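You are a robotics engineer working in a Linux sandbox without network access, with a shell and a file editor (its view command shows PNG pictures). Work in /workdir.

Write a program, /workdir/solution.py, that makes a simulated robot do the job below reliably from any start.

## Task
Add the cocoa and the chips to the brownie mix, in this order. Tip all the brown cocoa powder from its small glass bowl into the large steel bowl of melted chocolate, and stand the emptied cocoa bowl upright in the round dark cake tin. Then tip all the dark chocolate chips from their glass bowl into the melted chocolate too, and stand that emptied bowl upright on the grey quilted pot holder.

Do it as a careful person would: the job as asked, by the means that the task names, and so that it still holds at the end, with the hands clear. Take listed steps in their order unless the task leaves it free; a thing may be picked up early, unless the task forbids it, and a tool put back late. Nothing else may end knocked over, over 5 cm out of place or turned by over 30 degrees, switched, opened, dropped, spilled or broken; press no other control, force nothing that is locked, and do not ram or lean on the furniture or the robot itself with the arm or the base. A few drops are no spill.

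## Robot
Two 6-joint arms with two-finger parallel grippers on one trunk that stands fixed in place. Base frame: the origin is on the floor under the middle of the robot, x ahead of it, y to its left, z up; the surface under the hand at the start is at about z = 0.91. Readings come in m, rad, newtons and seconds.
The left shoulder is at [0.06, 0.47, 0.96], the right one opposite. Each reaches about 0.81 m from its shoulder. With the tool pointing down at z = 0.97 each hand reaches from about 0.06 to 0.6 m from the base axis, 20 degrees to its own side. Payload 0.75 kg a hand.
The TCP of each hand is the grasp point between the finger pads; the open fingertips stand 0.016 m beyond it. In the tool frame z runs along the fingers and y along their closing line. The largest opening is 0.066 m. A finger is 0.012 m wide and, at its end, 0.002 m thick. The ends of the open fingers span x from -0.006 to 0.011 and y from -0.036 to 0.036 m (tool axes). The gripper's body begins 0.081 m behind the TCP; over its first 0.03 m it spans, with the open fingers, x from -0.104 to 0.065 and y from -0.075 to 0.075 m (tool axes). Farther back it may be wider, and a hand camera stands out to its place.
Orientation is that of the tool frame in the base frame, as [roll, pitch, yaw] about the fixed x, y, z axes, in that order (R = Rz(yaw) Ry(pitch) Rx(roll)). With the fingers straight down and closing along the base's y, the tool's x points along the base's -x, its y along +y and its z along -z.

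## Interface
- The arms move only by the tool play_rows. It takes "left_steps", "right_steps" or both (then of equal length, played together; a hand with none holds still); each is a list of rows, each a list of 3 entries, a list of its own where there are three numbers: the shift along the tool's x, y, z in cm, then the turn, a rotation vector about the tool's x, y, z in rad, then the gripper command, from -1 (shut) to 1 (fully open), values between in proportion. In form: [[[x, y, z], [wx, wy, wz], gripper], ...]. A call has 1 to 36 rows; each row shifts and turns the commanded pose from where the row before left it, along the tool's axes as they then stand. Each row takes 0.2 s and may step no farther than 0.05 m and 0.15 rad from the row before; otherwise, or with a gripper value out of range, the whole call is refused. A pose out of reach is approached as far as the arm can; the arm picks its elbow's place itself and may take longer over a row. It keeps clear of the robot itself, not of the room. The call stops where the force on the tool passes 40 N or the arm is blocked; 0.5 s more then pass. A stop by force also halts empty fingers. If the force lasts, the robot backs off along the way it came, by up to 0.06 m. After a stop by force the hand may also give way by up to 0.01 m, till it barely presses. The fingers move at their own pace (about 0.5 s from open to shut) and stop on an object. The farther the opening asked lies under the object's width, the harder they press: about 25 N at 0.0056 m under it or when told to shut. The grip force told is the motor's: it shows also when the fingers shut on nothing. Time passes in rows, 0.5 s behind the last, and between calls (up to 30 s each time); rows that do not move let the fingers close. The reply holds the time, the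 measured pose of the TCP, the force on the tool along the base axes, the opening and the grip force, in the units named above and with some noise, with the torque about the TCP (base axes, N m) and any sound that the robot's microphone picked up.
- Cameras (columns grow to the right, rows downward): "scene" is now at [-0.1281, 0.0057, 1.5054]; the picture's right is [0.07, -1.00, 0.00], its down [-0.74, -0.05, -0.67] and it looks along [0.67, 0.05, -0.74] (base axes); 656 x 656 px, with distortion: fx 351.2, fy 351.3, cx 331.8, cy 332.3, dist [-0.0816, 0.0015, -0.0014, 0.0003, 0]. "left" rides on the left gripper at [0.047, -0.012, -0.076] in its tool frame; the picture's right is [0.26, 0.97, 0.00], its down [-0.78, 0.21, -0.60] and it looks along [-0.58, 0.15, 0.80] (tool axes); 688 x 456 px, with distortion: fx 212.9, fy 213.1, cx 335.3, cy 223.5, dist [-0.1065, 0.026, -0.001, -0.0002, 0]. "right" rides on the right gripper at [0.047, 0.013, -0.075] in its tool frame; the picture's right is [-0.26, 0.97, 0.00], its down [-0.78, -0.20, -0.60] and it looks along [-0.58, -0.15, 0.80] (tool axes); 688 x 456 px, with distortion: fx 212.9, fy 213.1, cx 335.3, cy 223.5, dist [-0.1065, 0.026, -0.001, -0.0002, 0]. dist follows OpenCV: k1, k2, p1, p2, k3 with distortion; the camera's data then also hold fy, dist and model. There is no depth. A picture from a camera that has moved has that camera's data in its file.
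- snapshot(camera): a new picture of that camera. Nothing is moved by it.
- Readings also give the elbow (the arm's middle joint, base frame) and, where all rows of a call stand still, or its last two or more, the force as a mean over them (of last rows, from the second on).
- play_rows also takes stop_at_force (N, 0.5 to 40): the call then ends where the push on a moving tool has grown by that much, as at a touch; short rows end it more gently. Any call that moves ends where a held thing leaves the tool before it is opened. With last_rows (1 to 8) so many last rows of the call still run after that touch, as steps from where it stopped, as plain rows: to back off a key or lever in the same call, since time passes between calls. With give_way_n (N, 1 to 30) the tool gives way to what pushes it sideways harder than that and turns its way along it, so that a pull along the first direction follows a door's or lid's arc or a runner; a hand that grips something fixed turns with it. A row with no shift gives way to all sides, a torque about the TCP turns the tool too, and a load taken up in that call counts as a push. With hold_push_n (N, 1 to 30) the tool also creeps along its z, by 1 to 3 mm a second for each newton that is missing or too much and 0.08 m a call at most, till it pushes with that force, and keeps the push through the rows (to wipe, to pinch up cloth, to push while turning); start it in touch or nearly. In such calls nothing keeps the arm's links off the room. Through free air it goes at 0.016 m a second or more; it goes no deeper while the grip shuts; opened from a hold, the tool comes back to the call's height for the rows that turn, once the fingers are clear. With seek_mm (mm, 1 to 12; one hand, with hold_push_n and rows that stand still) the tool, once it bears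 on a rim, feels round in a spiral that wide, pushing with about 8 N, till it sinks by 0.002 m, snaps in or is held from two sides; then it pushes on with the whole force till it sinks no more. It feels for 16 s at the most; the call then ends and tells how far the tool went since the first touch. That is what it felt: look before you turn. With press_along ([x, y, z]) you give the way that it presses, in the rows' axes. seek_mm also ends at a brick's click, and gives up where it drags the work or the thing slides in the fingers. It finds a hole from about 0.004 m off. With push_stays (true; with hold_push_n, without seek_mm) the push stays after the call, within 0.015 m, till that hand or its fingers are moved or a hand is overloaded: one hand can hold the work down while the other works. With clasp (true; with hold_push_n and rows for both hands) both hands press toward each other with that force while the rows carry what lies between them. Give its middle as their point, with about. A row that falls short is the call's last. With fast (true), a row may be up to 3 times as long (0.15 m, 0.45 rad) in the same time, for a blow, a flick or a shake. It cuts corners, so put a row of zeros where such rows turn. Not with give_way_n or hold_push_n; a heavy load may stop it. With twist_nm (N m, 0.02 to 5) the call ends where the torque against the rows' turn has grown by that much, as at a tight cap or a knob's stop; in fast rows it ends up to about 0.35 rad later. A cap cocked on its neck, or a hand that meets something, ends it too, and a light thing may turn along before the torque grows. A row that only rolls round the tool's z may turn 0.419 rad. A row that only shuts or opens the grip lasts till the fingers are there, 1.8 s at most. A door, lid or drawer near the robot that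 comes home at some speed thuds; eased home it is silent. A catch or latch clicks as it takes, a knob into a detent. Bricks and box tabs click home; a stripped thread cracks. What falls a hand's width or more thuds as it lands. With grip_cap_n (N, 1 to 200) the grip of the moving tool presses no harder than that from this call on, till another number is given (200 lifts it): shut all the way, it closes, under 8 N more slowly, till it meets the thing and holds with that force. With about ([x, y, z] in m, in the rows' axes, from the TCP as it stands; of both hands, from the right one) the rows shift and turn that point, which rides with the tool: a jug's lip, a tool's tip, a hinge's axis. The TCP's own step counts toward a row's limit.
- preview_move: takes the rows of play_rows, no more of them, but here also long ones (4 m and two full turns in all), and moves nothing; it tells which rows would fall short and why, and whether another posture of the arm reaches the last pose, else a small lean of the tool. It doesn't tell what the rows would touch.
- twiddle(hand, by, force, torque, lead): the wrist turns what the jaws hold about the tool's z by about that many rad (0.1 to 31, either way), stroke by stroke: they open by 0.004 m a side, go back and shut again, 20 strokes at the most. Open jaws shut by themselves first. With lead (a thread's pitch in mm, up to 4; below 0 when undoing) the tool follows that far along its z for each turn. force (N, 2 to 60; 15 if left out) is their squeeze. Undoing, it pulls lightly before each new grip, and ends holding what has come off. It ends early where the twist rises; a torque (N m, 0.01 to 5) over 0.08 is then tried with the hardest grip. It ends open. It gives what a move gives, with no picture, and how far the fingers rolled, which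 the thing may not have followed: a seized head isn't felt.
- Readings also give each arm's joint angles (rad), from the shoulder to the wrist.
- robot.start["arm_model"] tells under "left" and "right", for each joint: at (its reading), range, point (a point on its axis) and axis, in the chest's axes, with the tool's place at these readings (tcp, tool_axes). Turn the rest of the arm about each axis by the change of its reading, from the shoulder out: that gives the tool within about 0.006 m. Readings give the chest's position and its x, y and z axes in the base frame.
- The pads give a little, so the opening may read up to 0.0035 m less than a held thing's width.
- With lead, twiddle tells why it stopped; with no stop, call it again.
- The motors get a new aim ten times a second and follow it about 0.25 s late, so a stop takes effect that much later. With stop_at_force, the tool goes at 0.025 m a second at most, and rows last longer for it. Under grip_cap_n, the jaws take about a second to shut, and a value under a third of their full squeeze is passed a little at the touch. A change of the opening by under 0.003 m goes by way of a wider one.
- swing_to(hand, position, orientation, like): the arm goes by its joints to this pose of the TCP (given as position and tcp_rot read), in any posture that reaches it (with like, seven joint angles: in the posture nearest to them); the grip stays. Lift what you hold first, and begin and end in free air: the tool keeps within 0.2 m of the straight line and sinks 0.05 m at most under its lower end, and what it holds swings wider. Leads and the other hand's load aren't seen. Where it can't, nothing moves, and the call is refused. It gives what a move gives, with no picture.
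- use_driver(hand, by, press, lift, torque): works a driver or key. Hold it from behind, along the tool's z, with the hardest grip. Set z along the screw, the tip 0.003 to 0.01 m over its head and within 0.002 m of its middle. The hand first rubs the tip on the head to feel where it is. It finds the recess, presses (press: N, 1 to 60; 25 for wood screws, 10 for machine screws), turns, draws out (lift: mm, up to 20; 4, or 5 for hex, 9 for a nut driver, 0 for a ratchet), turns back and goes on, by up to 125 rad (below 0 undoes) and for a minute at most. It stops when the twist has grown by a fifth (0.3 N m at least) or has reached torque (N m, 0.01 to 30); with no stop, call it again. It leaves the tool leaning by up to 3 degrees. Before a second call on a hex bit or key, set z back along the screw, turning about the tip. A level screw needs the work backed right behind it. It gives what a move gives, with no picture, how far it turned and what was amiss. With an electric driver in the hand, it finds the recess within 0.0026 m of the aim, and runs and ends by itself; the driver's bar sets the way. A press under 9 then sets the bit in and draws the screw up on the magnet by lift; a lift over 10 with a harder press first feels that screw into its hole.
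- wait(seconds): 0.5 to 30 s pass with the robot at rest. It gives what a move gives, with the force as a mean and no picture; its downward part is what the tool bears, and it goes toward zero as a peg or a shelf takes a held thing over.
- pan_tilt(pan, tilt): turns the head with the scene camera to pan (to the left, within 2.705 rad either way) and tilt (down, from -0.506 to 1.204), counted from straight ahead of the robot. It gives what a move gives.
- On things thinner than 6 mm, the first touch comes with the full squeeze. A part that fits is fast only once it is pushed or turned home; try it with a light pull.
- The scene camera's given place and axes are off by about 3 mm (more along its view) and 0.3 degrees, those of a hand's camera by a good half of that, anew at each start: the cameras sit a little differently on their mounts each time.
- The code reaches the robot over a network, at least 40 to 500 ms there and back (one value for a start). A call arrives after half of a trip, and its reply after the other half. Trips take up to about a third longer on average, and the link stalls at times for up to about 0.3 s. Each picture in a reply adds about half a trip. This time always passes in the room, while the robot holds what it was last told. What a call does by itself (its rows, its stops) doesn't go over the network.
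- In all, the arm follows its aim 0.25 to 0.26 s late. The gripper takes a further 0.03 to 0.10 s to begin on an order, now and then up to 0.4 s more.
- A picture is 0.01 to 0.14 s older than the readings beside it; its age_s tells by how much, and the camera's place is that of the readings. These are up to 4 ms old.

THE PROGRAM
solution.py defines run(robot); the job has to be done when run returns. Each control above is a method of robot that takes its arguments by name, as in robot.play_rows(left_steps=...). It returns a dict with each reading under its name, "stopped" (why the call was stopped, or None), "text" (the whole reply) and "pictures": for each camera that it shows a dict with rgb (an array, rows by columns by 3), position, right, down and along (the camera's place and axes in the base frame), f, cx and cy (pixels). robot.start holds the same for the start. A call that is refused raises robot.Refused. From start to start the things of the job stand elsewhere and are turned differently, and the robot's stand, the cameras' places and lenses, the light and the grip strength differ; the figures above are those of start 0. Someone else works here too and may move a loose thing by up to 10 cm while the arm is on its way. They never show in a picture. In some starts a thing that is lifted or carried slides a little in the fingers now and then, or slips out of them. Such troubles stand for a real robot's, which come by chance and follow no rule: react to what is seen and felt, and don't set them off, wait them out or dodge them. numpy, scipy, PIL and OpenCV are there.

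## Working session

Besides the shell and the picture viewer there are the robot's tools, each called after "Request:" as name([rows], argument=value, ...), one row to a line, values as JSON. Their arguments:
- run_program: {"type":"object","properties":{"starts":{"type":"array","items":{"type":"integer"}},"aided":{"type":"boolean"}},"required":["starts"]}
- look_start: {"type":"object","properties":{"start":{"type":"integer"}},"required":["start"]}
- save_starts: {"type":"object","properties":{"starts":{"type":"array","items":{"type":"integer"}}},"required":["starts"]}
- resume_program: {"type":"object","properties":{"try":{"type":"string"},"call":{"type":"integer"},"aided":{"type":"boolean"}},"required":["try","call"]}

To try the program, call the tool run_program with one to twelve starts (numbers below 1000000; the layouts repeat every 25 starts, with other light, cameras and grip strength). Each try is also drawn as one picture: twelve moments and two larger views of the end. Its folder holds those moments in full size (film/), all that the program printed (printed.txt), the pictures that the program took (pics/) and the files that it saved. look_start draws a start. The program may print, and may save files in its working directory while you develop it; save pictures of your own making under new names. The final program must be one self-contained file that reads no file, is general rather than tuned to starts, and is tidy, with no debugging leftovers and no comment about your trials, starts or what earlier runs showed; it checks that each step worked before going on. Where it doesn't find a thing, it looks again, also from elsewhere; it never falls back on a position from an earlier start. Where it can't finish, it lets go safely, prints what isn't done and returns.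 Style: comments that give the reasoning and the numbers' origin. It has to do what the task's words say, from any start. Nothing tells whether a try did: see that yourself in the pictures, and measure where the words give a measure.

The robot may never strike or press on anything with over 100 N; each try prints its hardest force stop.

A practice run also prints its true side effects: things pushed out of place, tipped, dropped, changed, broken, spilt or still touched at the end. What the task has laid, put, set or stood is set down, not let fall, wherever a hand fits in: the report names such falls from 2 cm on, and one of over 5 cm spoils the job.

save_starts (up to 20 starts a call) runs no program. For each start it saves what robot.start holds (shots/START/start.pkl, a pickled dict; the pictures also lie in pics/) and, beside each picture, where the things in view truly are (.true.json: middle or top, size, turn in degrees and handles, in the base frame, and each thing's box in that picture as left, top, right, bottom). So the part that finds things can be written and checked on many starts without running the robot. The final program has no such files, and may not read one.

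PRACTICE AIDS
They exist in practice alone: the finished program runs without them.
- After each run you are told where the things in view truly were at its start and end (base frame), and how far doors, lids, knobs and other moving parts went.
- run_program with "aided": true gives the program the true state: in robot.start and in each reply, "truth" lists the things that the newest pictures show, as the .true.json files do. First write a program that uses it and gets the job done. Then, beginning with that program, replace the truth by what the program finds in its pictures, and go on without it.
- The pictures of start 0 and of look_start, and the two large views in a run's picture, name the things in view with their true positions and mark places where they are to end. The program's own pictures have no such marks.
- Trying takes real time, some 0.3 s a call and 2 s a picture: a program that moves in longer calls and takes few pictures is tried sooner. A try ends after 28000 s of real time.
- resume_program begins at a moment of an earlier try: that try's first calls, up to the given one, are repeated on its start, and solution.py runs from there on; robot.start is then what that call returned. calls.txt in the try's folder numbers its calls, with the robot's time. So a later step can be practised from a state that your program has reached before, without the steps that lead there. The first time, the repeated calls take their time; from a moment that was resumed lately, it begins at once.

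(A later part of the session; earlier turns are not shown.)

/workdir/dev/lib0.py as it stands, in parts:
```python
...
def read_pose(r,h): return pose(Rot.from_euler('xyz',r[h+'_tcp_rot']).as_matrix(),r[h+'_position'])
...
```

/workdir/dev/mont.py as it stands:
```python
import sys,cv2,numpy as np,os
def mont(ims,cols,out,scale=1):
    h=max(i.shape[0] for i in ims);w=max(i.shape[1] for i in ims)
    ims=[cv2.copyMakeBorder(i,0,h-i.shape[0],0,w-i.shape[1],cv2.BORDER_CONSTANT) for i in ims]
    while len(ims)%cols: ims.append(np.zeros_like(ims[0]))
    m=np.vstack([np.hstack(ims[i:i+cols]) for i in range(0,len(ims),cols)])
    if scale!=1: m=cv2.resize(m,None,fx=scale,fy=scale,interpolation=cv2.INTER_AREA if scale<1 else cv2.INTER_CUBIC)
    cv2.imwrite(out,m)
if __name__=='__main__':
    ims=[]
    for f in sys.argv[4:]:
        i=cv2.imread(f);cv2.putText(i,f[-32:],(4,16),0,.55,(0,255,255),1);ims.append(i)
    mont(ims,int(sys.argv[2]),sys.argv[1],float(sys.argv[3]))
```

```bash
cd /workdir; sed -e "s/'size.*'yaw'/yaw/; s/'name': '[a-z ]*', //" runs/003_start3/printed.txt | cut -c1-230; ls runs/003_start3/pics/*.png | tr '\n' ' '; P=runs/003_start3/pics; python3 dev/mont.py view/m.png 3 .75 $(ls $P/*_right.png | tail -n +2);  python3 dev/mont.py view/m2.png 3 .75 $(ls $P/*_left.png| tail -n +2)
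```

```text
hover t 3.4 pos [ 0.1825 -0.2933  1.0597] err mm [-0.4 -1.3  1.6] deg [ 0.2 -0.1 -0.5] F [0.2, 0.4, 7.1] T [-0.24, 0.16, -0.14] w 0.0659 0.0 q [1.326, -0.59, 0.0, 2.159, -0.393, 1.48, -0.218] {}
pre t 4.5 pos [ 0.2014 -0.2928  1.0154] err mm [-1.1 -0.8  3.4] deg [ 0.4 -0.4 -0.3] F [-1.7, 0.4, 7.2] T [-0.2, 0.19, -0.14] w 0.0401 0.1 q [1.232, -0.56, 0.0, 2.288, -0.4, 1.292, -0.244] {}
   truth right {'centre': [0.279, -0.292, 0.938], yaw: -16.0, 'tilt': 0, 'foot_top_z': [0.91, 0.966]}
at t 6.8 pos [ 0.2268 -0.2919  0.9572] err mm [0.1 0.1 2.2] deg [ 0.3 -0.5 -0.3] F [-1.6, 1.4, 6.5] T [-0.22, 0.17, -0.13] w 0.0401 0.0 q [1.114, -0.457, 0.0, 2.423, -0.429, 1.028, -0.255] {}
shut t 8.3 pos [ 0.2268 -0.2924  0.9546] err mm [ 0.1 -0.4 -0.4] deg [-0.1 -0.2 -0.1] F [-0.5, 1.4, 5.5] T [-0.21, 0.34, -0.16] w 0.0031 25.9 q [1.112, -0.452, 0.0, 2.426, -0.428, 1.025, -0.26] {}
   truth right {'centre': [0.291, -0.288, 0.95], yaw: -12.0, 'tilt': 11, 'foot_top_z': [0.91, 0.99]}
lift t 12.2 pos [ 0.2258 -0.2925  1.0972] err mm [-0.9 -0.5 -7.8] deg [-1.4  0.3 -0.1] F [0.9, -0.5, -11.7] T [0.2, -0.11, 0.07] w 0.0032 25.8 q [1.119, -0.515, 0.0, 1.983, -0.367, 1.518, -0.466] {}
   truth right {'centre': [0.291, -0.294, 1.093], yaw: -14.0, 'tilt': 11, 'foot_top_z': [1.054, 1.132]}
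   truth scene {'centre': [0.291, -0.294, 1.093], yaw: -14.0, 'tilt': 11, 'foot_top_z': [1.054, 1.132]}
over t 15.8 pos [ 0.2802 -0.0618  1.1016] err mm [-2.8 -2.4 -7.4] deg [-1.3  0.2 -0.2] F [-8.2, -15.8, -13.0] T [0.15, -0.07, 0.05] w 0.0032 25.9 q [1.15, 0.131, 0.0, 1.316, -0.176, 1.353, -1.129] {}
th30 t 19.5 pos [ 0.3114 -0.0223  1.0932] err mm [-0.4 -0.2 -2.5] deg [-1.1 -0.3  0. ] F [1.3, 2.5, 5.9] T [-0.44, 0.25, 0.09] w 0.0032 25.7 q [0.934, 0.197, 0.0, 1.323, 0.365, 1.138, -1.236] {}
   truth right {'centre': [0.353, 0.016, 1.068], yaw: 21.0, 'tilt': 26, 'foot_top_z': [1.016, 1.121]}
th40 t 21.7 pos [ 0.3224 -0.0111  1.0904] err mm [-0.6 -0.1 -3.4] deg [-1.1 -0.3  0. ] F [1.4, 2.1, 5.0] T [-0.4, 0.21, 0.15] w 0.0032 26.5 q [0.878, 0.222, 0.0, 1.349, 0.548, 1.065, -1.255] {}
   truth right {'centre': [0.362, 0.027, 1.063], yaw: 18.0, 'tilt': 36, 'foot_top_z': [1.001, 1.124]}
th50 t 23.8 pos [ 0.3352 -0.0031  1.087 ] err mm [-0.2 -1.3 -4.4] deg [-1.2 -0.5  0.3] F [1.2, 1.7, 4.3] T [-0.35, 0.16, 0.25] w 0.0032 25.7 q [0.826, 0.244, 0.0, 1.393, 0.749, 0.998, -1.312] {}
   truth right {'centre': [0.372, 0.036, 1.056], yaw: 17.0, 'tilt': 45, 'foot_top_z': [0.987, 1.125]}
th60 t 26.0 pos [0.3422 0.0024 1.0962] err mm [-0.2  0.6 -6. ] deg [-1.2 -0.5  0.6] F [3.0, 4.1, 3.8] T [-0.29, 0.14, 0.3] w 0.0032 25.3 q [0.801, 0.248, 0.0, 1.414, 0.888, 0.956, -1.208] {}
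   truth right {'centre': [0.378, 0.039, 1.061], yaw: 11.0, 'tilt': 55, 'foot_top_z': [0.984, 1.137]}
th70 t 28.0 pos [0.3514 0.0035 1.1045] err mm [-0.   1.2 -7.8] deg [-1.3 -0.1  0.5] F [4.1, 4.6, 2.4] T [-0.24, 0.03, 0.15] w 0.0032 25.7 q [0.768, 0.25, 0.0, 1.447, 1.044, 0.925, -1.127] {}
   truth right {'centre': [0.385, 0.037, 1.063], yaw: 7.0, 'tilt': 63, 'foot_top_z': [0.981, 1.145]}
th80 t 30.2 pos [0.3632 0.0012 1.1118] err mm [  2.2   2.8 -14.7] deg [-2.   0.2  0.4] F [8.6, 7.8, 2.1] T [-0.21, 0.01, 0.17] w 0.0032 25.9 q [0.737, 0.25, 0.0, 1.48, 1.192, 0.902, -1.03] {}
   truth right {'centre': [0.392, 0.034, 1.063], yaw: 4.0, 'tilt': 72, 'foot_top_z': [0.979, 1.147]}
th90 t 32.1 pos [ 0.3747 -0.0045  1.1172] err mm [  3.2   4.7 -21. ] deg [-2.   0.8  0.3] F [13.1, 11.5, -0.3] T [-0.18, 0.02, 0.36] w 0.0032 26.0 q [0.7, 0.25, 0.0, 1.536, 1.384, 0.897, -0.988] {}
   truth right {'centre': [0.397, 0.03, 1.063], yaw: 5.0, 'tilt': 81, 'foot_top_z': [0.982, 1.145]}
th100 t 34.3 pos [ 0.3845 -0.0184  1.1401] err mm [  2.8   3.7 -11.2] deg [-1.6 -0.   0.4] F [6.1, 5.4, 2.0] T [-0.21, -0.12, -0.23] w 0.0032 26.5 q [0.642, 0.25, 0.0, 1.546, 1.545, 0.99, -0.944] {}
   truth right {'centre': [0.398, 0.021, 1.083], yaw: 16.0, 'tilt': 90, 'foot_top_z': [1.007, 1.159]}
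th110 t 36.3 pos [ 0.3915 -0.0353  1.1579] err mm [-0.9  1.2 -2.8] deg [-1.2 -0.9  0.1] F [1.9, 3.4, 4.4] T [-0.29, -0.13, -0.27] w 0.0032 25.2 q [0.592, 0.255, 0.0, 1.578, 1.709, 1.094, -0.909] {}
   truth right {'centre': [0.397, 0.011, 1.1], yaw: 38.0, 'tilt': 99, 'foot_top_z': [1.024, 1.176]}
th120 t 38.5 pos [ 0.4018 -0.0502  1.1647] err mm [-0.7  1.6 -3.2] deg [-1.2 -0.8 -0. ] F [2.4, 3.3, 4.1] T [-0.38, -0.03, -0.21] w 0.0032 25.8 q [0.548, 0.298, 0.0, 1.592, 1.857, 1.227, -0.883] {}
   truth right {'centre': [0.398, 0.004, 1.109], yaw: 67.0, 'tilt': 109, 'foot_top_z': [1.035, 1.183]}
th130 t 40.4 pos [ 0.4118 -0.0644  1.1667] err mm [-0.8  2.1 -4.6] deg [-1.1 -0.4  0.2] F [-1.8, 0.5, 3.6] T [-0.38, -0.02, -0.17] w 0.0032 26.4 q [0.518, 0.363, 0.0, 1.593, 1.995, 1.375, -0.836] {}
   truth right {'centre': [0.398, -0.003, 1.115], yaw: 92.0, 'tilt': 118, 'foot_top_z': [1.047, 1.184]}
back t 47.6 pos [ 0.2845 -0.054   1.0885] err mm [  1.5   5.4 -20.5] deg [-2.2  0.9  0.2] F [7.5, 13.5, 0.9] T [0.25, 0.06, 0.11] w 0.0032 26.0 q [1.145, 0.171, 0.0, 1.302, -0.168, 1.344, -1.138] {}
   truth right {'centre': [0.332, -0.018, 1.075], yaw: 27.0, 'tilt': 8, 'foot_top_z': [1.038, 1.112]}
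L t 50.2 pos [ 0.2264 -0.2867  1.1   ] err mm [-0.3  5.3 -5. ] deg [-0.8  0.3  0.8] F [4.6, 10.6, 5.5] T [0.29, 0.17, 0.17] w 0.0032 25.7 q [1.121, -0.504, 0.0, 1.965, -0.36, 1.511, -0.478] {}
down t 54.7 pos [ 0.2265 -0.292   0.9559] err mm [-0.2  0.   0.9] deg [ 0.1 -0.2 -0.1] F [0.8, 0.9, 6.7] T [-0.22, 0.31, -0.1] w 0.0032 25.9 q [1.114, -0.454, 0.0, 2.423, -0.426, 1.028, -0.26] {}
open t 56.2 pos [ 0.227  -0.2923  0.9554] err mm [ 0.3 -0.3  0.4] deg [ 0.1 -0.5 -0.2] F [1.2, 0.2, 7.2] T [-0.23, 0.21, -0.16] w 0.0229 0.0 q [1.114, -0.454, 0.0, 2.426, -0.431, 1.026, -0.253] {}
up t 60.5 pos [ 0.2974 -0.47    1.1548] err mm [-3.1  0.  -3.4] deg [-0.2 -0.1  0.8] F [-9.9, 0.4, -12.2] T [-0.07, -0.25, -0.01] w 0.0229 0.0 q [0.002, -0.351, 0.0, 1.607, -0.002, 1.888, -0.009] {}
   truth scene {'centre': [0.295, -0.288, 0.938], yaw: -11.0, 'tilt': 0, 'foot_top_z': [0.91, 0.966]}
hover t 64.2 pos [0.1984 0.2931 1.0708] err mm [-0.   1.1  2.7] deg [-0.3 -0.5  0.7] F [1.0, -1.1, 7.9] T [0.23, 0.21, 0.13] w 0.066 0.0 q [1.25, -0.576, 0.0, 2.114, -0.391, 1.477, -0.297] {}
pre t 65.3 pos [0.2177 0.2908 1.0261] err mm [-0.3 -1.2  4.1] deg [-0.5 -0.7  0. ] F [-1.5, -0.3, 7.1] T [0.21, 0.01, 0.15] w 0.0401 0.1 q [1.159, -0.541, 0.0, 2.241, -0.391, 1.283, -0.328] {}
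   truth left {'centre': [0.308, 0.292, 0.943], yaw: -165.0, 'tilt': 0, 'foot_top_z': [0.91, 0.976]}
at t 67.6 pos [0.2431 0.2903 0.9687] err mm [ 0.9 -1.7  3.7] deg [-0.2 -0.5  0.1] F [-0.8, -2.1, 7.3] T [0.21, 0.18, 0.19] w 0.0401 0.2 q [1.047, -0.442, 0.0, 2.368, -0.412, 1.037, -0.342] {}
shut t 69.1 pos [0.2426 0.2918 0.9665] err mm [ 0.4 -0.2  1.5] deg [-0.1 -0.1  0.3] F [-0.5, -1.7, 3.4] T [0.19, 0.28, 0.04] w 0.0032 25.8 q [1.042, -0.44, 0.0, 2.374, -0.405, 1.033, -0.344] {}
   truth left {'centre': [0.307, 0.299, 0.949], yaw: -159.0, 'tilt': 8, 'foot_top_z': [0.904, 0.993]}
lift t 73.2 pos [0.2406 0.2918 1.1051] err mm [-1.6 -0.2 -9.9] deg [1.3 0.8 0.3] F [-0.9, 2.7, -14.3] T [-0.18, 0.01, -0.03] w 0.0032 26.1 q [1.049, -0.483, 0.0, 1.932, -0.346, 1.517, -0.534] {}
   truth left {'centre': [0.305, 0.297, 1.086], yaw: -161.0, 'tilt': 7, 'foot_top_z': [1.044, 1.129]}
   truth scene {'centre': [0.305, 0.297, 1.087], yaw: -161.0, 'tilt': 7, 'foot_top_z': [1.044, 1.129]}
over t 76.8 pos [0.2627 0.0623 1.0979] err mm [ -0.4   3.4 -11.1] deg [1.8 0.2 0.7] F [-6.1, 16.9, -13.5] T [0.47, 0.26, 0.1] w 0.0033 25.7 q [1.194, 0.11, 0.0, 1.354, -0.199, 1.353, -1.075] {}
th30 t 80.5 pos [0.2936 0.0223 1.0971] err mm [ 0.3  1.  -6. ] deg [ 1.2 -0.1  0.3] F [1.6, -3.0, 3.8] T [0.53, 0.29, -0.08] w 0.0033 25.8 q [0.969, 0.164, 0.0, 1.354, 0.346, 1.129, -1.189] {}
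   truth left {'centre': [0.349, -0.019, 1.082], yaw: 167.0, 'tilt': 29, 'foot_top_z': [1.015, 1.15]}
th40 t 82.7 pos [0.3059 0.0116 1.0978] err mm [ 0.5  1.2 -5.7] deg [1.6 0.  0.2] F [0.0, -2.0, 3.0] T [0.56, 0.29, -0.16] w 0.0033 25.8 q [0.911, 0.187, 0.0, 1.37, 0.52, 1.066, -1.203] {}
   truth left {'centre': [0.362, -0.028, 1.083], yaw: 170.0, 'tilt': 38, 'foot_top_z': [1.003, 1.162]}
th50 t 84.6 pos [0.3191 0.0021 1.0967] err mm [ 0.3  0.4 -6.5] deg [1.5 0.1 0. ] F [0.6, -1.0, 3.0] T [0.53, 0.29, -0.2] w 0.0033 26.0 q [0.857, 0.211, 0.0, 1.407, 0.723, 0.997, -1.255] {}
   truth left {'centre': [0.377, -0.036, 1.081], yaw: 172.0, 'tilt': 47, 'foot_top_z': [0.993, 1.17]}
th60 t 86.8 pos [ 0.3277 -0.0025  1.1082] err mm [ 0.9 -0.6 -8.7] deg [ 1.4 -0.  -0.3] F [2.8, -3.4, 3.2] T [0.44, 0.17, -0.24] w 0.0033 26.4 q [0.826, 0.211, 0.0, 1.422, 0.86, 0.955, -1.152] {}
   truth left {'centre': [0.387, -0.035, 1.087], yaw: 177.0, 'tilt': 56, 'foot_top_z': [0.99, 1.185]}
th70 t 88.8 pos [ 0.3384 -0.0027  1.1166] err mm [  1.   -0.9 -13.1] deg [ 1.6  0.2 -0.4] F [3.4, -4.2, 1.7] T [0.33, 0.18, -0.25] w 0.0033 25.8 q [0.789, 0.211, 0.0, 1.456, 1.012, 0.923, -1.072] {}
   truth left {'centre': [0.396, -0.03, 1.089], yaw: -179.0, 'tilt': 64, 'foot_top_z': [0.986, 1.191]}
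th80 t 91.1 pos [ 3.5170e-01 -4.0000e-04  1.1304e+00] err mm [  2.8  -3.8 -16. ] deg [ 2.   0.6 -0.2] F [6.9, -7.1, 0.3] T [0.31, 0.08, -0.07] w 0.0033 25.6 q [0.752, 0.211, 0.0, 1.473, 1.155, 0.906, -0.96] {}
   truth left {'centre': [0.405, -0.025, 1.094], yaw: -176.0, 'tilt': 72, 'foot_top_z': [0.991, 1.197]}
th90 t 93.1 pos [0.367  0.0076 1.1379] err mm [  5.4  -5.4 -22.1] deg [ 2.2  0.8 -0.2] F [11.3, -11.6, 0.3] T [0.25, -0.13, 0.28] w 0.0033 26.7 q [0.707, 0.209, 0.0, 1.522, 1.339, 0.901, -0.915] {}
   truth left {'centre': [0.415, -0.017, 1.097], yaw: -179.0, 'tilt': 81, 'foot_top_z': [0.999, 1.196]}
th100 t 95.3 pos [0.3789 0.025  1.1555] err mm [  4.7  -4.1 -18.6] deg [2.  0.6 0. ] F [10.5, -9.5, 0.5] T [0.34, 0.0, 0.29] w 0.0027 25.9 q [0.641, 0.208, 0.0, 1.55, 1.515, 0.988, -0.883] {}
   truth left {'centre': [0.419, -0.004, 1.114], yaw: 166.0, 'tilt': 90, 'foot_top_z': [1.023, 1.204]}
th110 t 97.2 pos [0.3878 0.0447 1.1773] err mm [ 0.4 -2.3 -6.2] deg [ 1.6 -0.6  0.2] F [-0.5, -2.0, 3.7] T [0.39, -0.1, 0.3] w 0.0027 26.5 q [0.579, 0.209, 0.0, 1.573, 1.672, 1.096, -0.843] {}
   truth left {'centre': [0.42, 0.009, 1.137], yaw: 135.0, 'tilt': 100, 'foot_top_z': [1.047, 1.227]}
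th120 t 99.4 pos [0.4003 0.0638 1.1846] err mm [ 0.3 -2.2 -5. ] deg [ 1.1 -0.5 -0.1] F [2.1, -3.7, 3.5] T [0.44, -0.04, 0.25] w 0.0027 25.6 q [0.522, 0.253, 0.0, 1.59, 1.833, 1.241, -0.824] {}
   truth left {'centre': [0.425, 0.022, 1.148], yaw: 103.0, 'tilt': 109, 'foot_top_z': [1.061, 1.234]}
th130 t 101.4 pos [0.4118 0.0821 1.1878] err mm [-0.8 -1.9 -3.2] deg [ 1.  -0.5  0.1] F [0.7, -1.4, 3.0] T [0.46, -0.04, 0.28] w 0.0027 25.8 q [0.483, 0.309, 0.0, 1.602, 1.974, 1.384, -0.785] {}
   truth left {'centre': [0.428, 0.034, 1.156], yaw: 83.0, 'tilt': 119, 'foot_top_z': [1.075, 1.238]}
back t 108.6 pos [0.2649 0.0526 1.0892] err mm [  1.8  -6.3 -19.8] deg [ 1.9  0.7 -0.1] F [7.7, -20.1, 4.8] T [-0.17, 0.12, -0.1] w 0.0027 26.1 q [1.192, 0.145, 0.0, 1.335, -0.187, 1.342, -1.087] {}
   truth left {'centre': [0.319, 0.014, 1.073], yaw: 159.0, 'tilt': 8, 'foot_top_z': [1.031, 1.115]}
L t 111.1 pos [0.2414 0.2848 1.1104] err mm [-0.8 -7.2 -4.6] deg [ 0.7  0.5 -0.7] F [6.1, -9.9, 3.9] T [-0.32, 0.14, -0.15] w 0.0027 25.9 q [1.059, -0.471, 0.0, 1.908, -0.344, 1.517, -0.541] {}
down t 115.6 pos [0.242  0.2925 0.9652] err mm [-0.2  0.5  0.2] deg [ 0.  -0.1  0.2] F [0.5, -0.5, 5.3] T [0.2, 0.39, 0.1] w 0.0027 26.3 q [1.042, -0.442, 0.0, 2.379, -0.407, 1.031, -0.346] {}
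open t 117.1 pos [0.2425 0.2924 0.9653] err mm [0.3 0.4 0.3] deg [ 0.  -0.4  0.2] F [0.4, 1.7, 3.3] T [-0.09, 0.09, 0.01] w 0.023 0.1 q [1.045, -0.44, 0.0, 2.381, -0.414, 1.03, -0.339] {}
up t 121.4 pos [0.2989 0.4695 1.1549] err mm [-1.6 -0.6 -2.8] deg [-0.1 -0.1 -0.6] F [-9.3, -0.9, -13.0] T [0.08, -0.27, 0.02] w 0.023 0.2 q [-0.002, -0.344, 0.0, 1.602, 0.003, 1.89, -0.012] {}
   truth scene {'centre': [0.306, 0.301, 0.943], yaw: -161.0, 'tilt': 0, 'foot_top_z': [0.91, 0.976]}
runs/003_start3/pics/000_left.png runs/003_start3/pics/000_right.png runs/003_start3/pics/000_scene.png runs/003_start3/pics/003_right.png runs/003_start3/pics/007_right.png runs/003_start3/pics/010_right.png runs/003_start3/pics/011_scene.png runs/003_start3/pics/015_right.png runs/003_start3/pics/016_scene.png runs/003_start3/pics/018_right.png runs/003_start3/pics/020_right.png runs/003_start3/pics/021_scene.png runs/003_start3/pics/023_right.png runs/003_start3/pics/025_right.png runs/003_start3/pics/026_scene.png runs/003_start3/pics/028_right.png runs/003_start3/pics/030_right.png runs/003_start3/pics/031_scene.png runs/003_start3/pics/033_right.png runs/003_start3/pics/035_right.png runs/003_start3/pics/036_scene.png runs/003_start3/pics/038_right.png runs/003_start3/pics/040_right.png runs/003_start3/pics/041_scene.png runs/003_start3/pics/044_right.png runs/003_start3/pics/051_scene.png runs/003_start3/pics/054_left.png runs/003_start3/pics/058_left.png runs/003_start3/pics/061_left.png runs/003_start3/pics/062_scene.png runs/003_start3/pics/066_left.png runs/003_start3/pics/067_scene.png runs/003_start3/pics/069_left.png runs/003_start3/pics/071_left.png runs/003_start3/pics/072_scene.png runs/003_start3/pics/074_left.png runs/003_start3/pics/076_left.png runs/003_start3/pics/077_scene.png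 runs/003_start3/pics/079_left.png runs/003_start3/pics/081_left.png runs/003_start3/pics/082_scene.png runs/003_start3/pics/084_left.png runs/003_start3/pics/086_left.png runs/003_start3/pics/087_scene.png runs/003_start3/pics/089_left.png runs/003_start3/pics/091_left.png runs/003_start3/pics/092_scene.png runs/003_start3/pics/095_left.png runs/003_start3/pics/101_scene.png 
```

View /workdir/view/m.png

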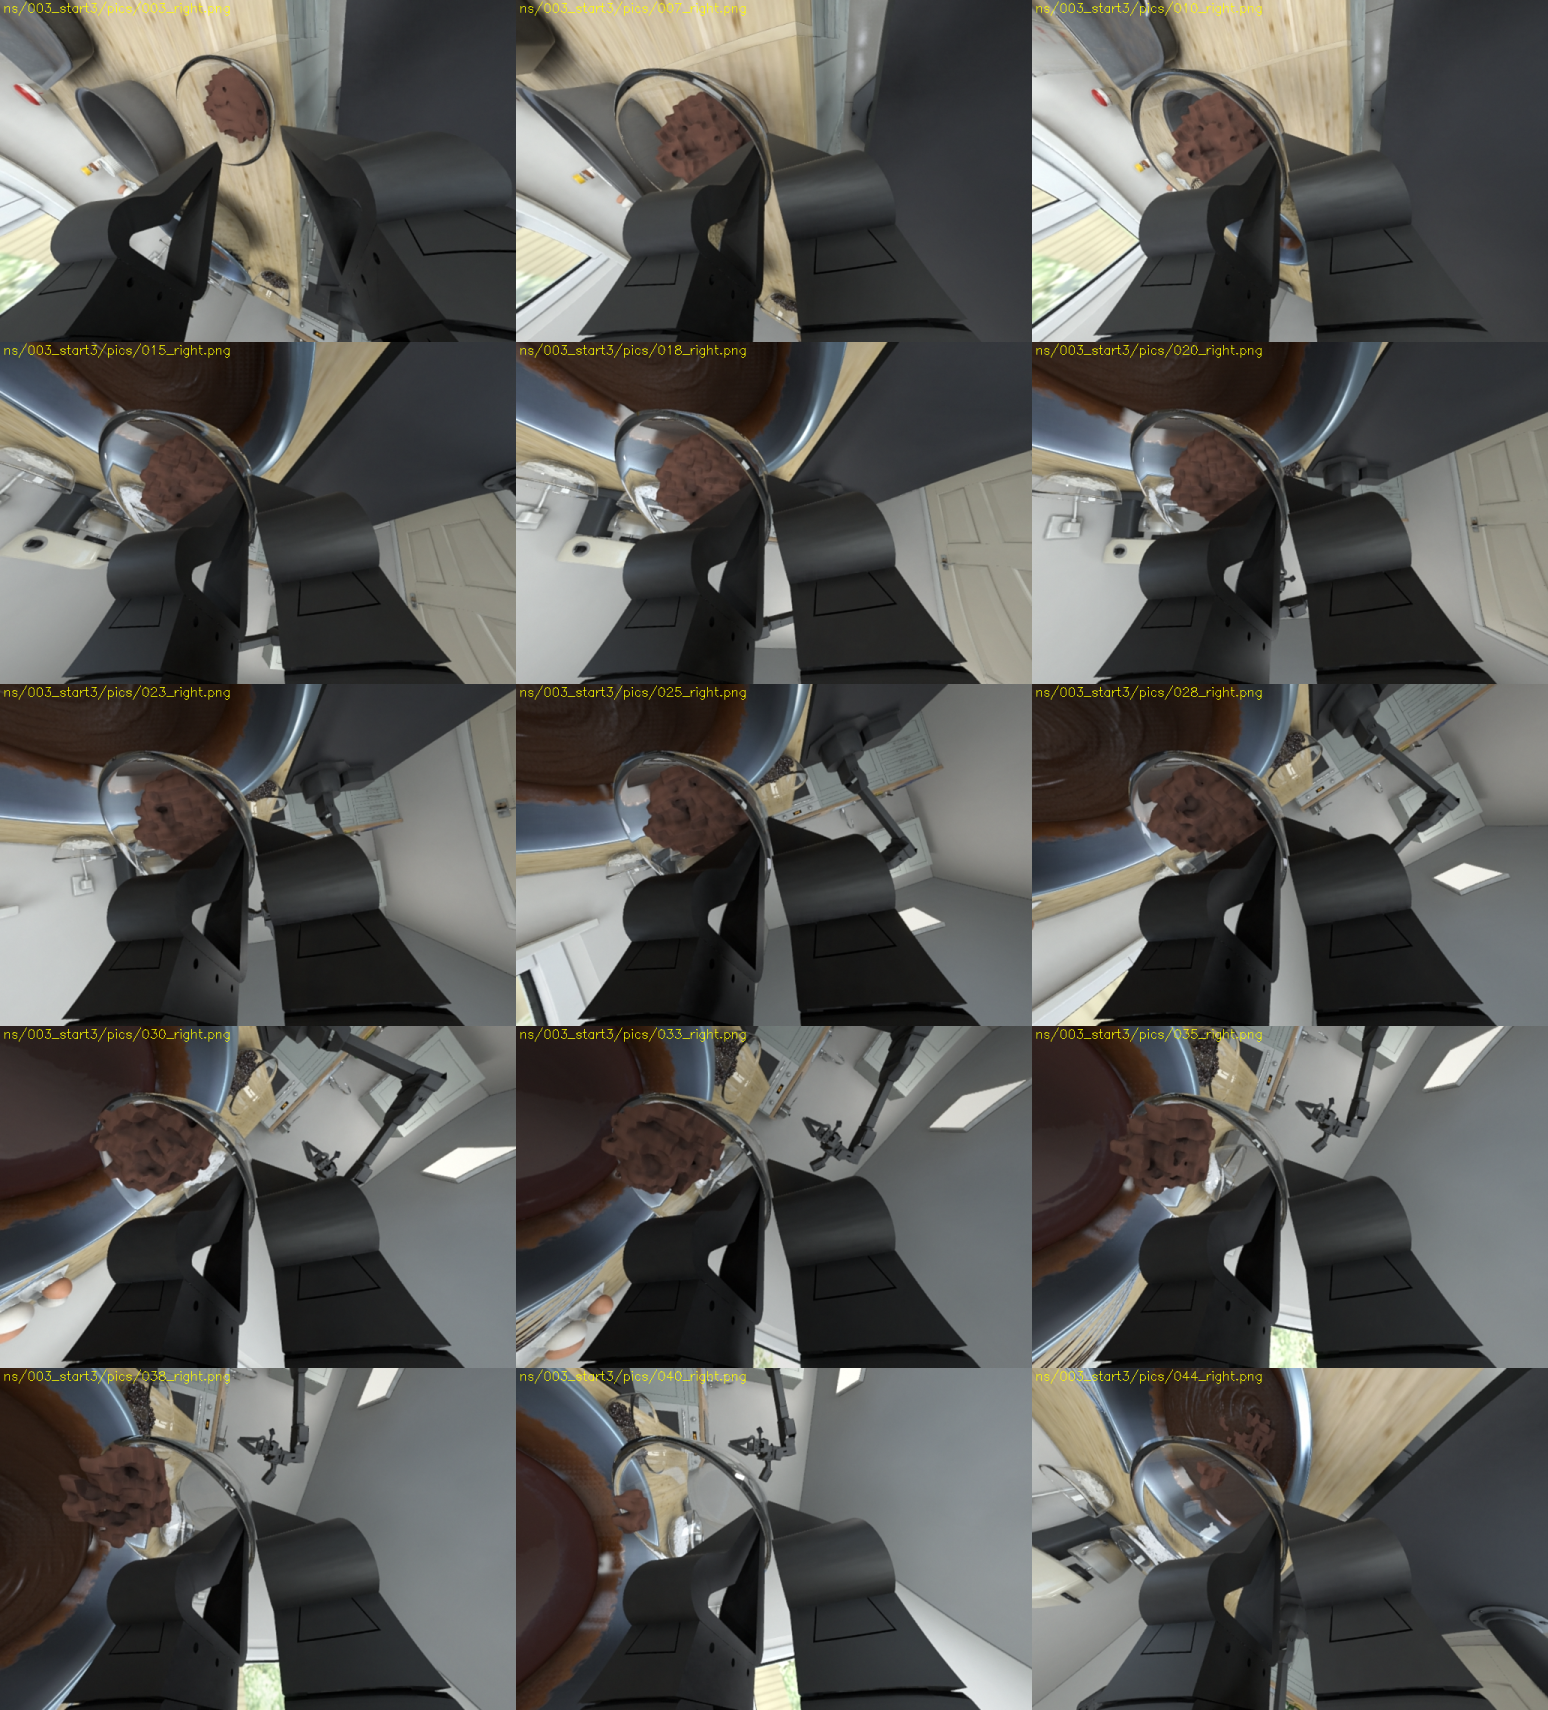

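View /workdir/view/m2.png

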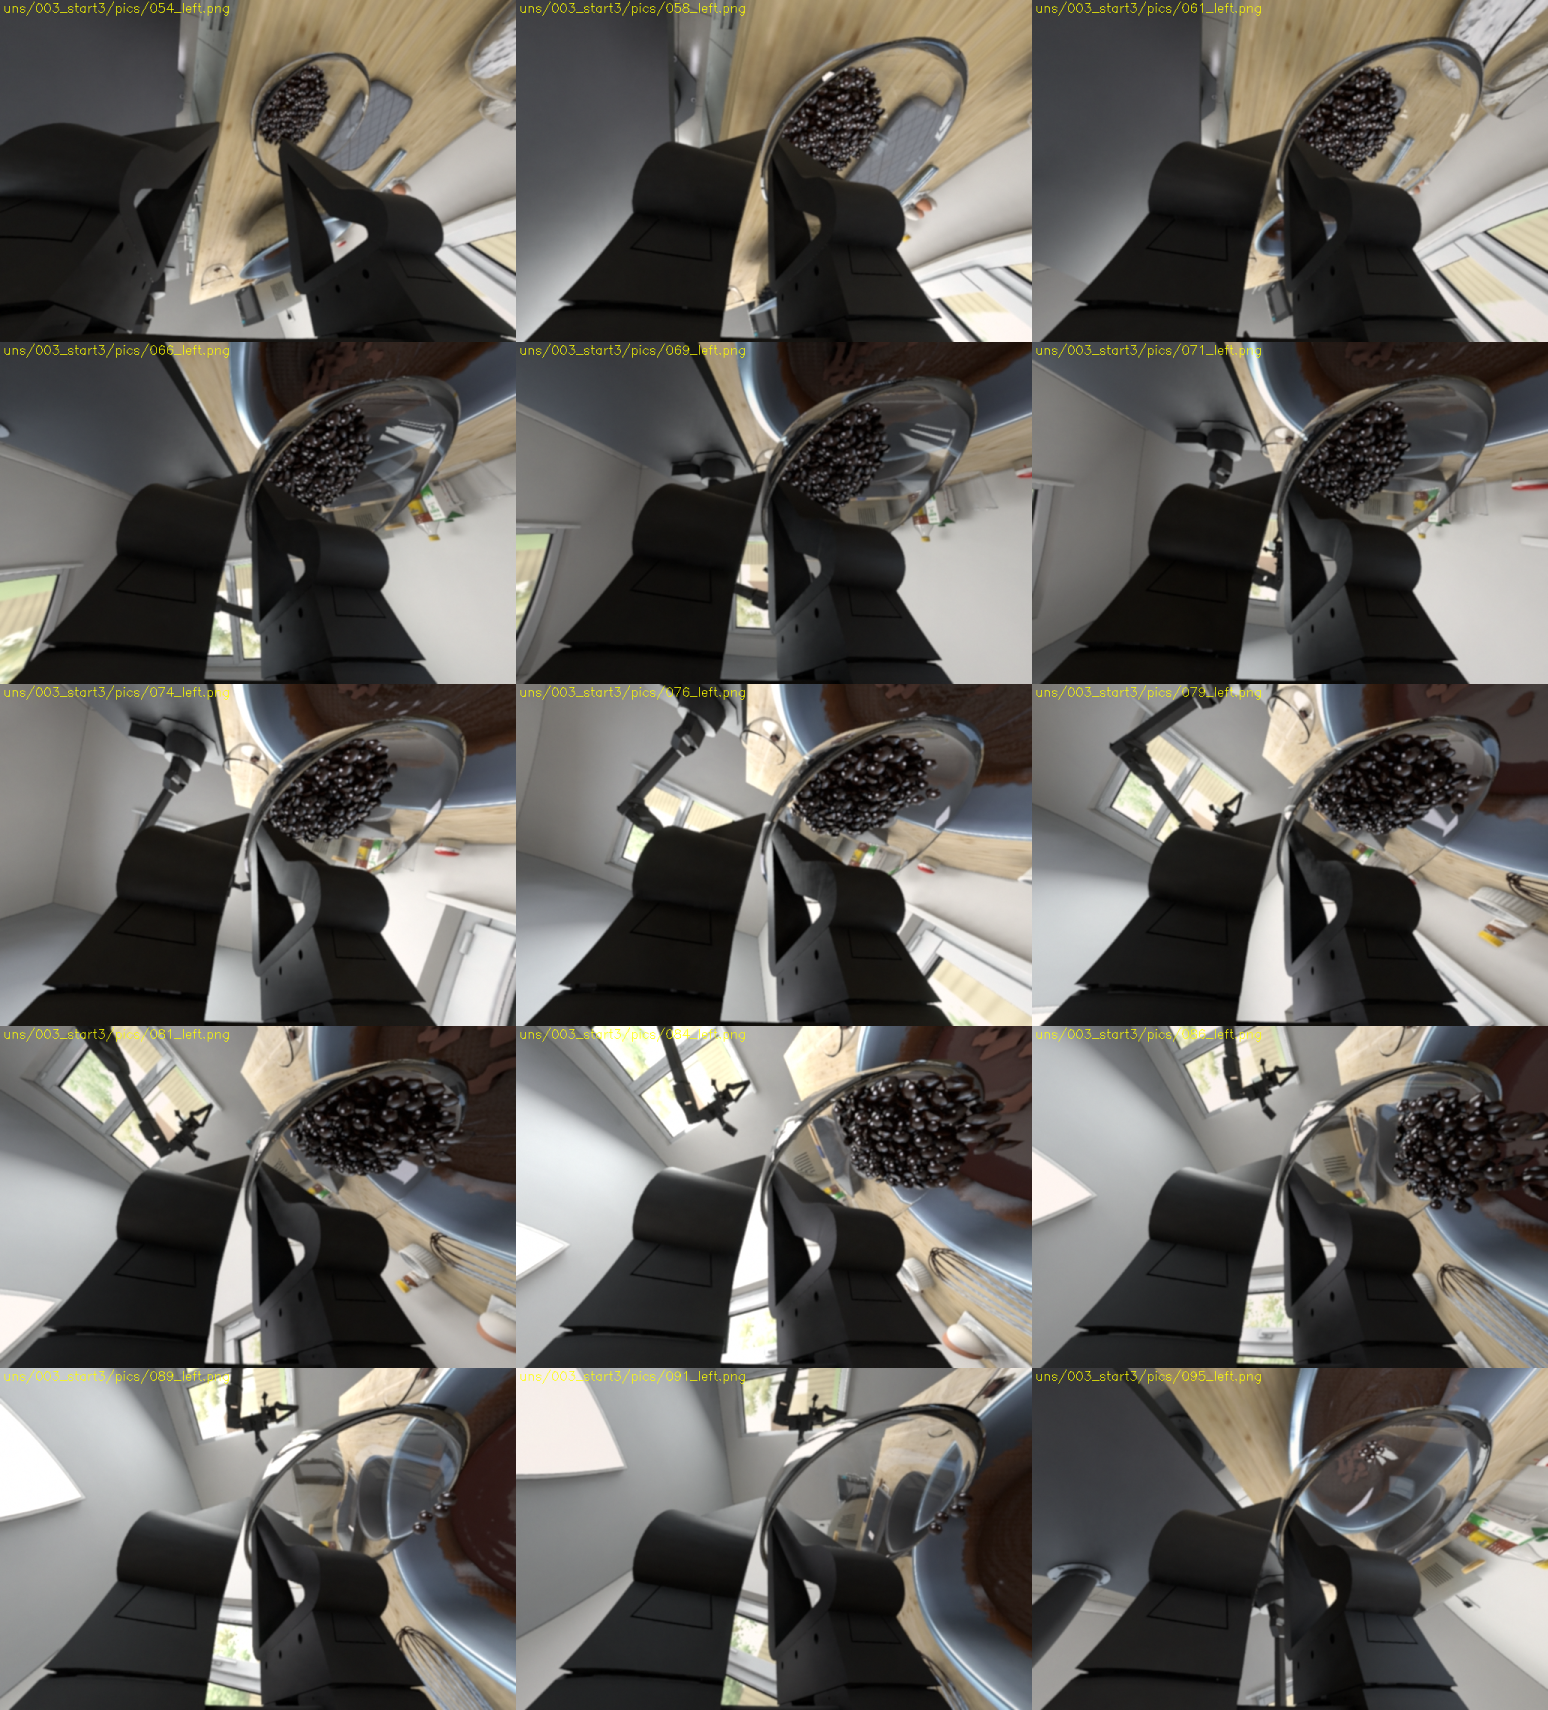

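```bash
cd /workdir; cat > dev/t3.py <<'EOF'
import sys;sys.path.insert(0,'dev')
from lib0 import *;from cam import *;from mont import mont
P='runs/003_start3/pics/'
ims=[cv2.resize(cv2.imread(P+f+'_scene.png')[90:400,130:560],None,fx=1.8,fy=1.8,interpolation=cv2.INTER_CUBIC) for f in('021','041','072','101')]
mont(ims,2,'view/m.png')
log=pickle.load(open('runs/002_start0/log.pkl','rb'))
ims=[]
for tag,cam,r in log:
    if cam=='right' and tag in('hover','pre','lift'):
        p=dict(r['pictures'][cam]);T=read_pose(r,cam);w=r['right_width']
        im=(255*(p['rgb'][...,::-1]/255.)**.55).astype(np.uint8)[150:,:400]
        ims.append(cv2.resize(im,None,fx=2,fy=2,interpolation=cv2.INTER_CUBIC))
        print(w,T[:3,:3].T@(p['position']-T[:3,3]))
mont(ims,2,'view/m2.png')
EOF
python3 dev/t3.py
```

```text
Traceback (most recent call last):
  File "/workdir/dev/t3.py", line 10, in <module>
    p=dict(r['pictures'][cam]);T=read_pose(r,cam);w=r['right_width']
                                 ~~~~~~~~~^^^^^^^
  File "/workdir/dev/lib0.py", line 9, in read_pose
    def read_pose(r,h): return pose(Rot.from_euler('xyz',r[h+'_tcp_rot']).as_matrix(),r[h+'_position'])
                                                         ~^^^^^^^^^^^^^^
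KeyError: 'right_tcp_rot'
```

View /workdir/view/m.png

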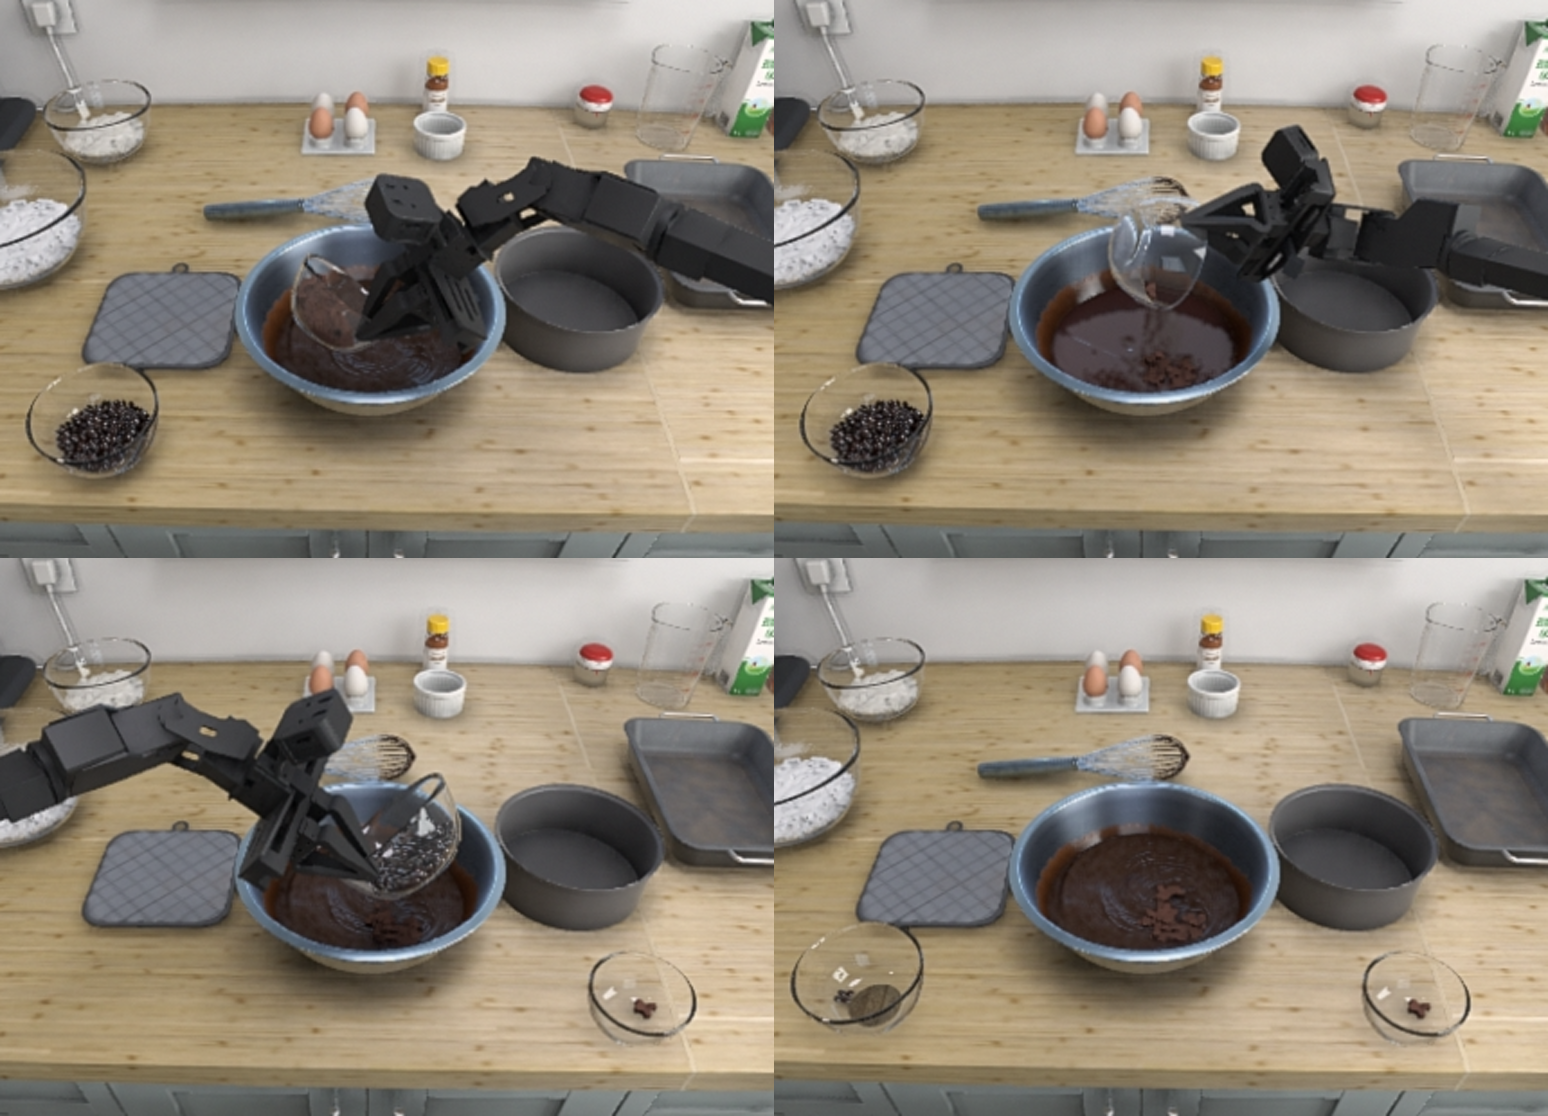

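View /workdir/view/m2.png

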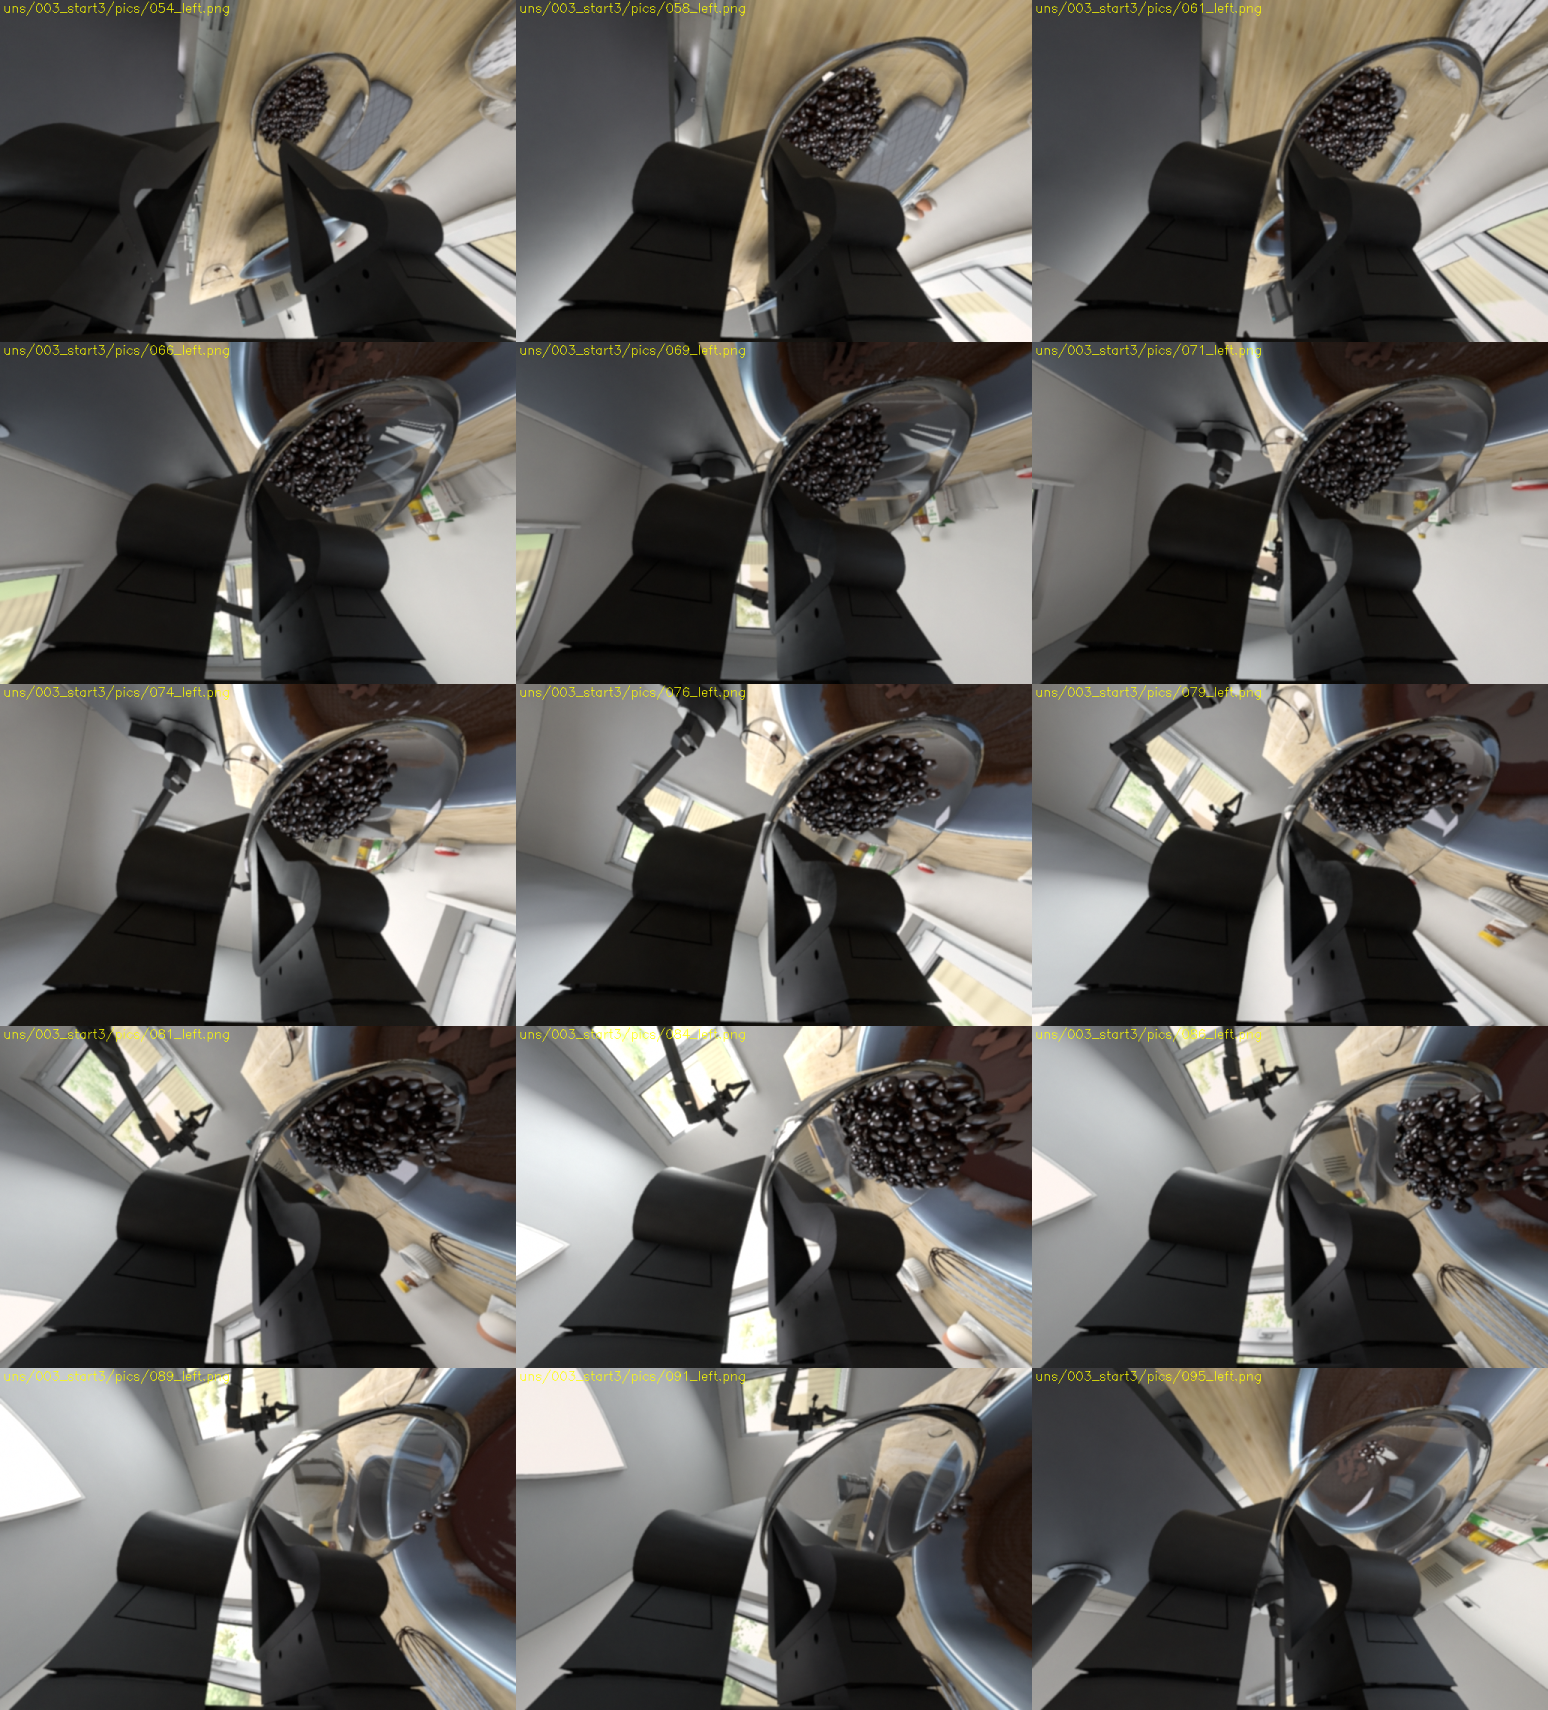

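Request:
save_starts(starts=[25,26,27,28,29,30,31,32,33,34,35,36,37,38,39,40,41,42,43,44])

```text
shots/25: start.pkl, pics/000_scene.true.json, pics/000_right.true.json, pics/000_left.true.json
shots/26: start.pkl, pics/000_scene.true.json, pics/000_right.true.json, pics/000_left.true.json
shots/27: start.pkl, pics/000_scene.true.json, pics/000_right.true.json, pics/000_left.true.json
shots/28: start.pkl, pics/000_scene.true.json, pics/000_right.true.json, pics/000_left.true.json
shots/29: start.pkl, pics/000_scene.true.json, pics/000_right.true.json, pics/000_left.true.json
shots/30: start.pkl, pics/000_scene.true.json, pics/000_right.true.json, pics/000_left.true.json
shots/31: start.pkl, pics/000_scene.true.json, pics/000_right.true.json, pics/000_left.true.json
shots/32: start.pkl, pics/000_scene.true.json, pics/000_right.true.json, pics/000_left.true.json
shots/33: start.pkl, pics/000_scene.true.json, pics/000_right.true.json, pics/000_left.true.json
shots/34: start.pkl, pics/000_scene.true.json, pics/000_right.true.json, pics/000_left.true.json
shots/35: start.pkl, pics/000_scene.true.json, pics/000_right.true.json, pics/000_left.true.json
shots/36: start.pkl, pics/000_scene.true.json, pics/000_right.true.json, pics/000_left.true.json
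shots/37: start.pkl, pics/000_scene.true.json, pics/000_right.true.json, pics/000_left.true.json
shots/38: start.pkl, pics/000_scene.true.json, pics/000_right.true.json, pics/000_left.true.json
shots/39: start.pkl, pics/000_scene.true.json, pics/000_right.true.json, pics/000_left.true.json
shots/40: start.pkl, pics/000_scene.true.json, pics/000_right.true.json, pics/000_left.true.json
shots/41: start.pkl, pics/000_scene.true.json, pics/000_right.true.json, pics/000_left.true.json
shots/42: start.pkl, pics/000_scene.true.json, pics/000_right.true.json, pics/000_left.true.json
shots/43: start.pkl, pics/000_scene.true.json, pics/000_right.true.json, pics/000_left.true.json
shots/44: start.pkl, pics/000_scene.true.json, pics/000_right.true.json, pics/000_left.true.json
```

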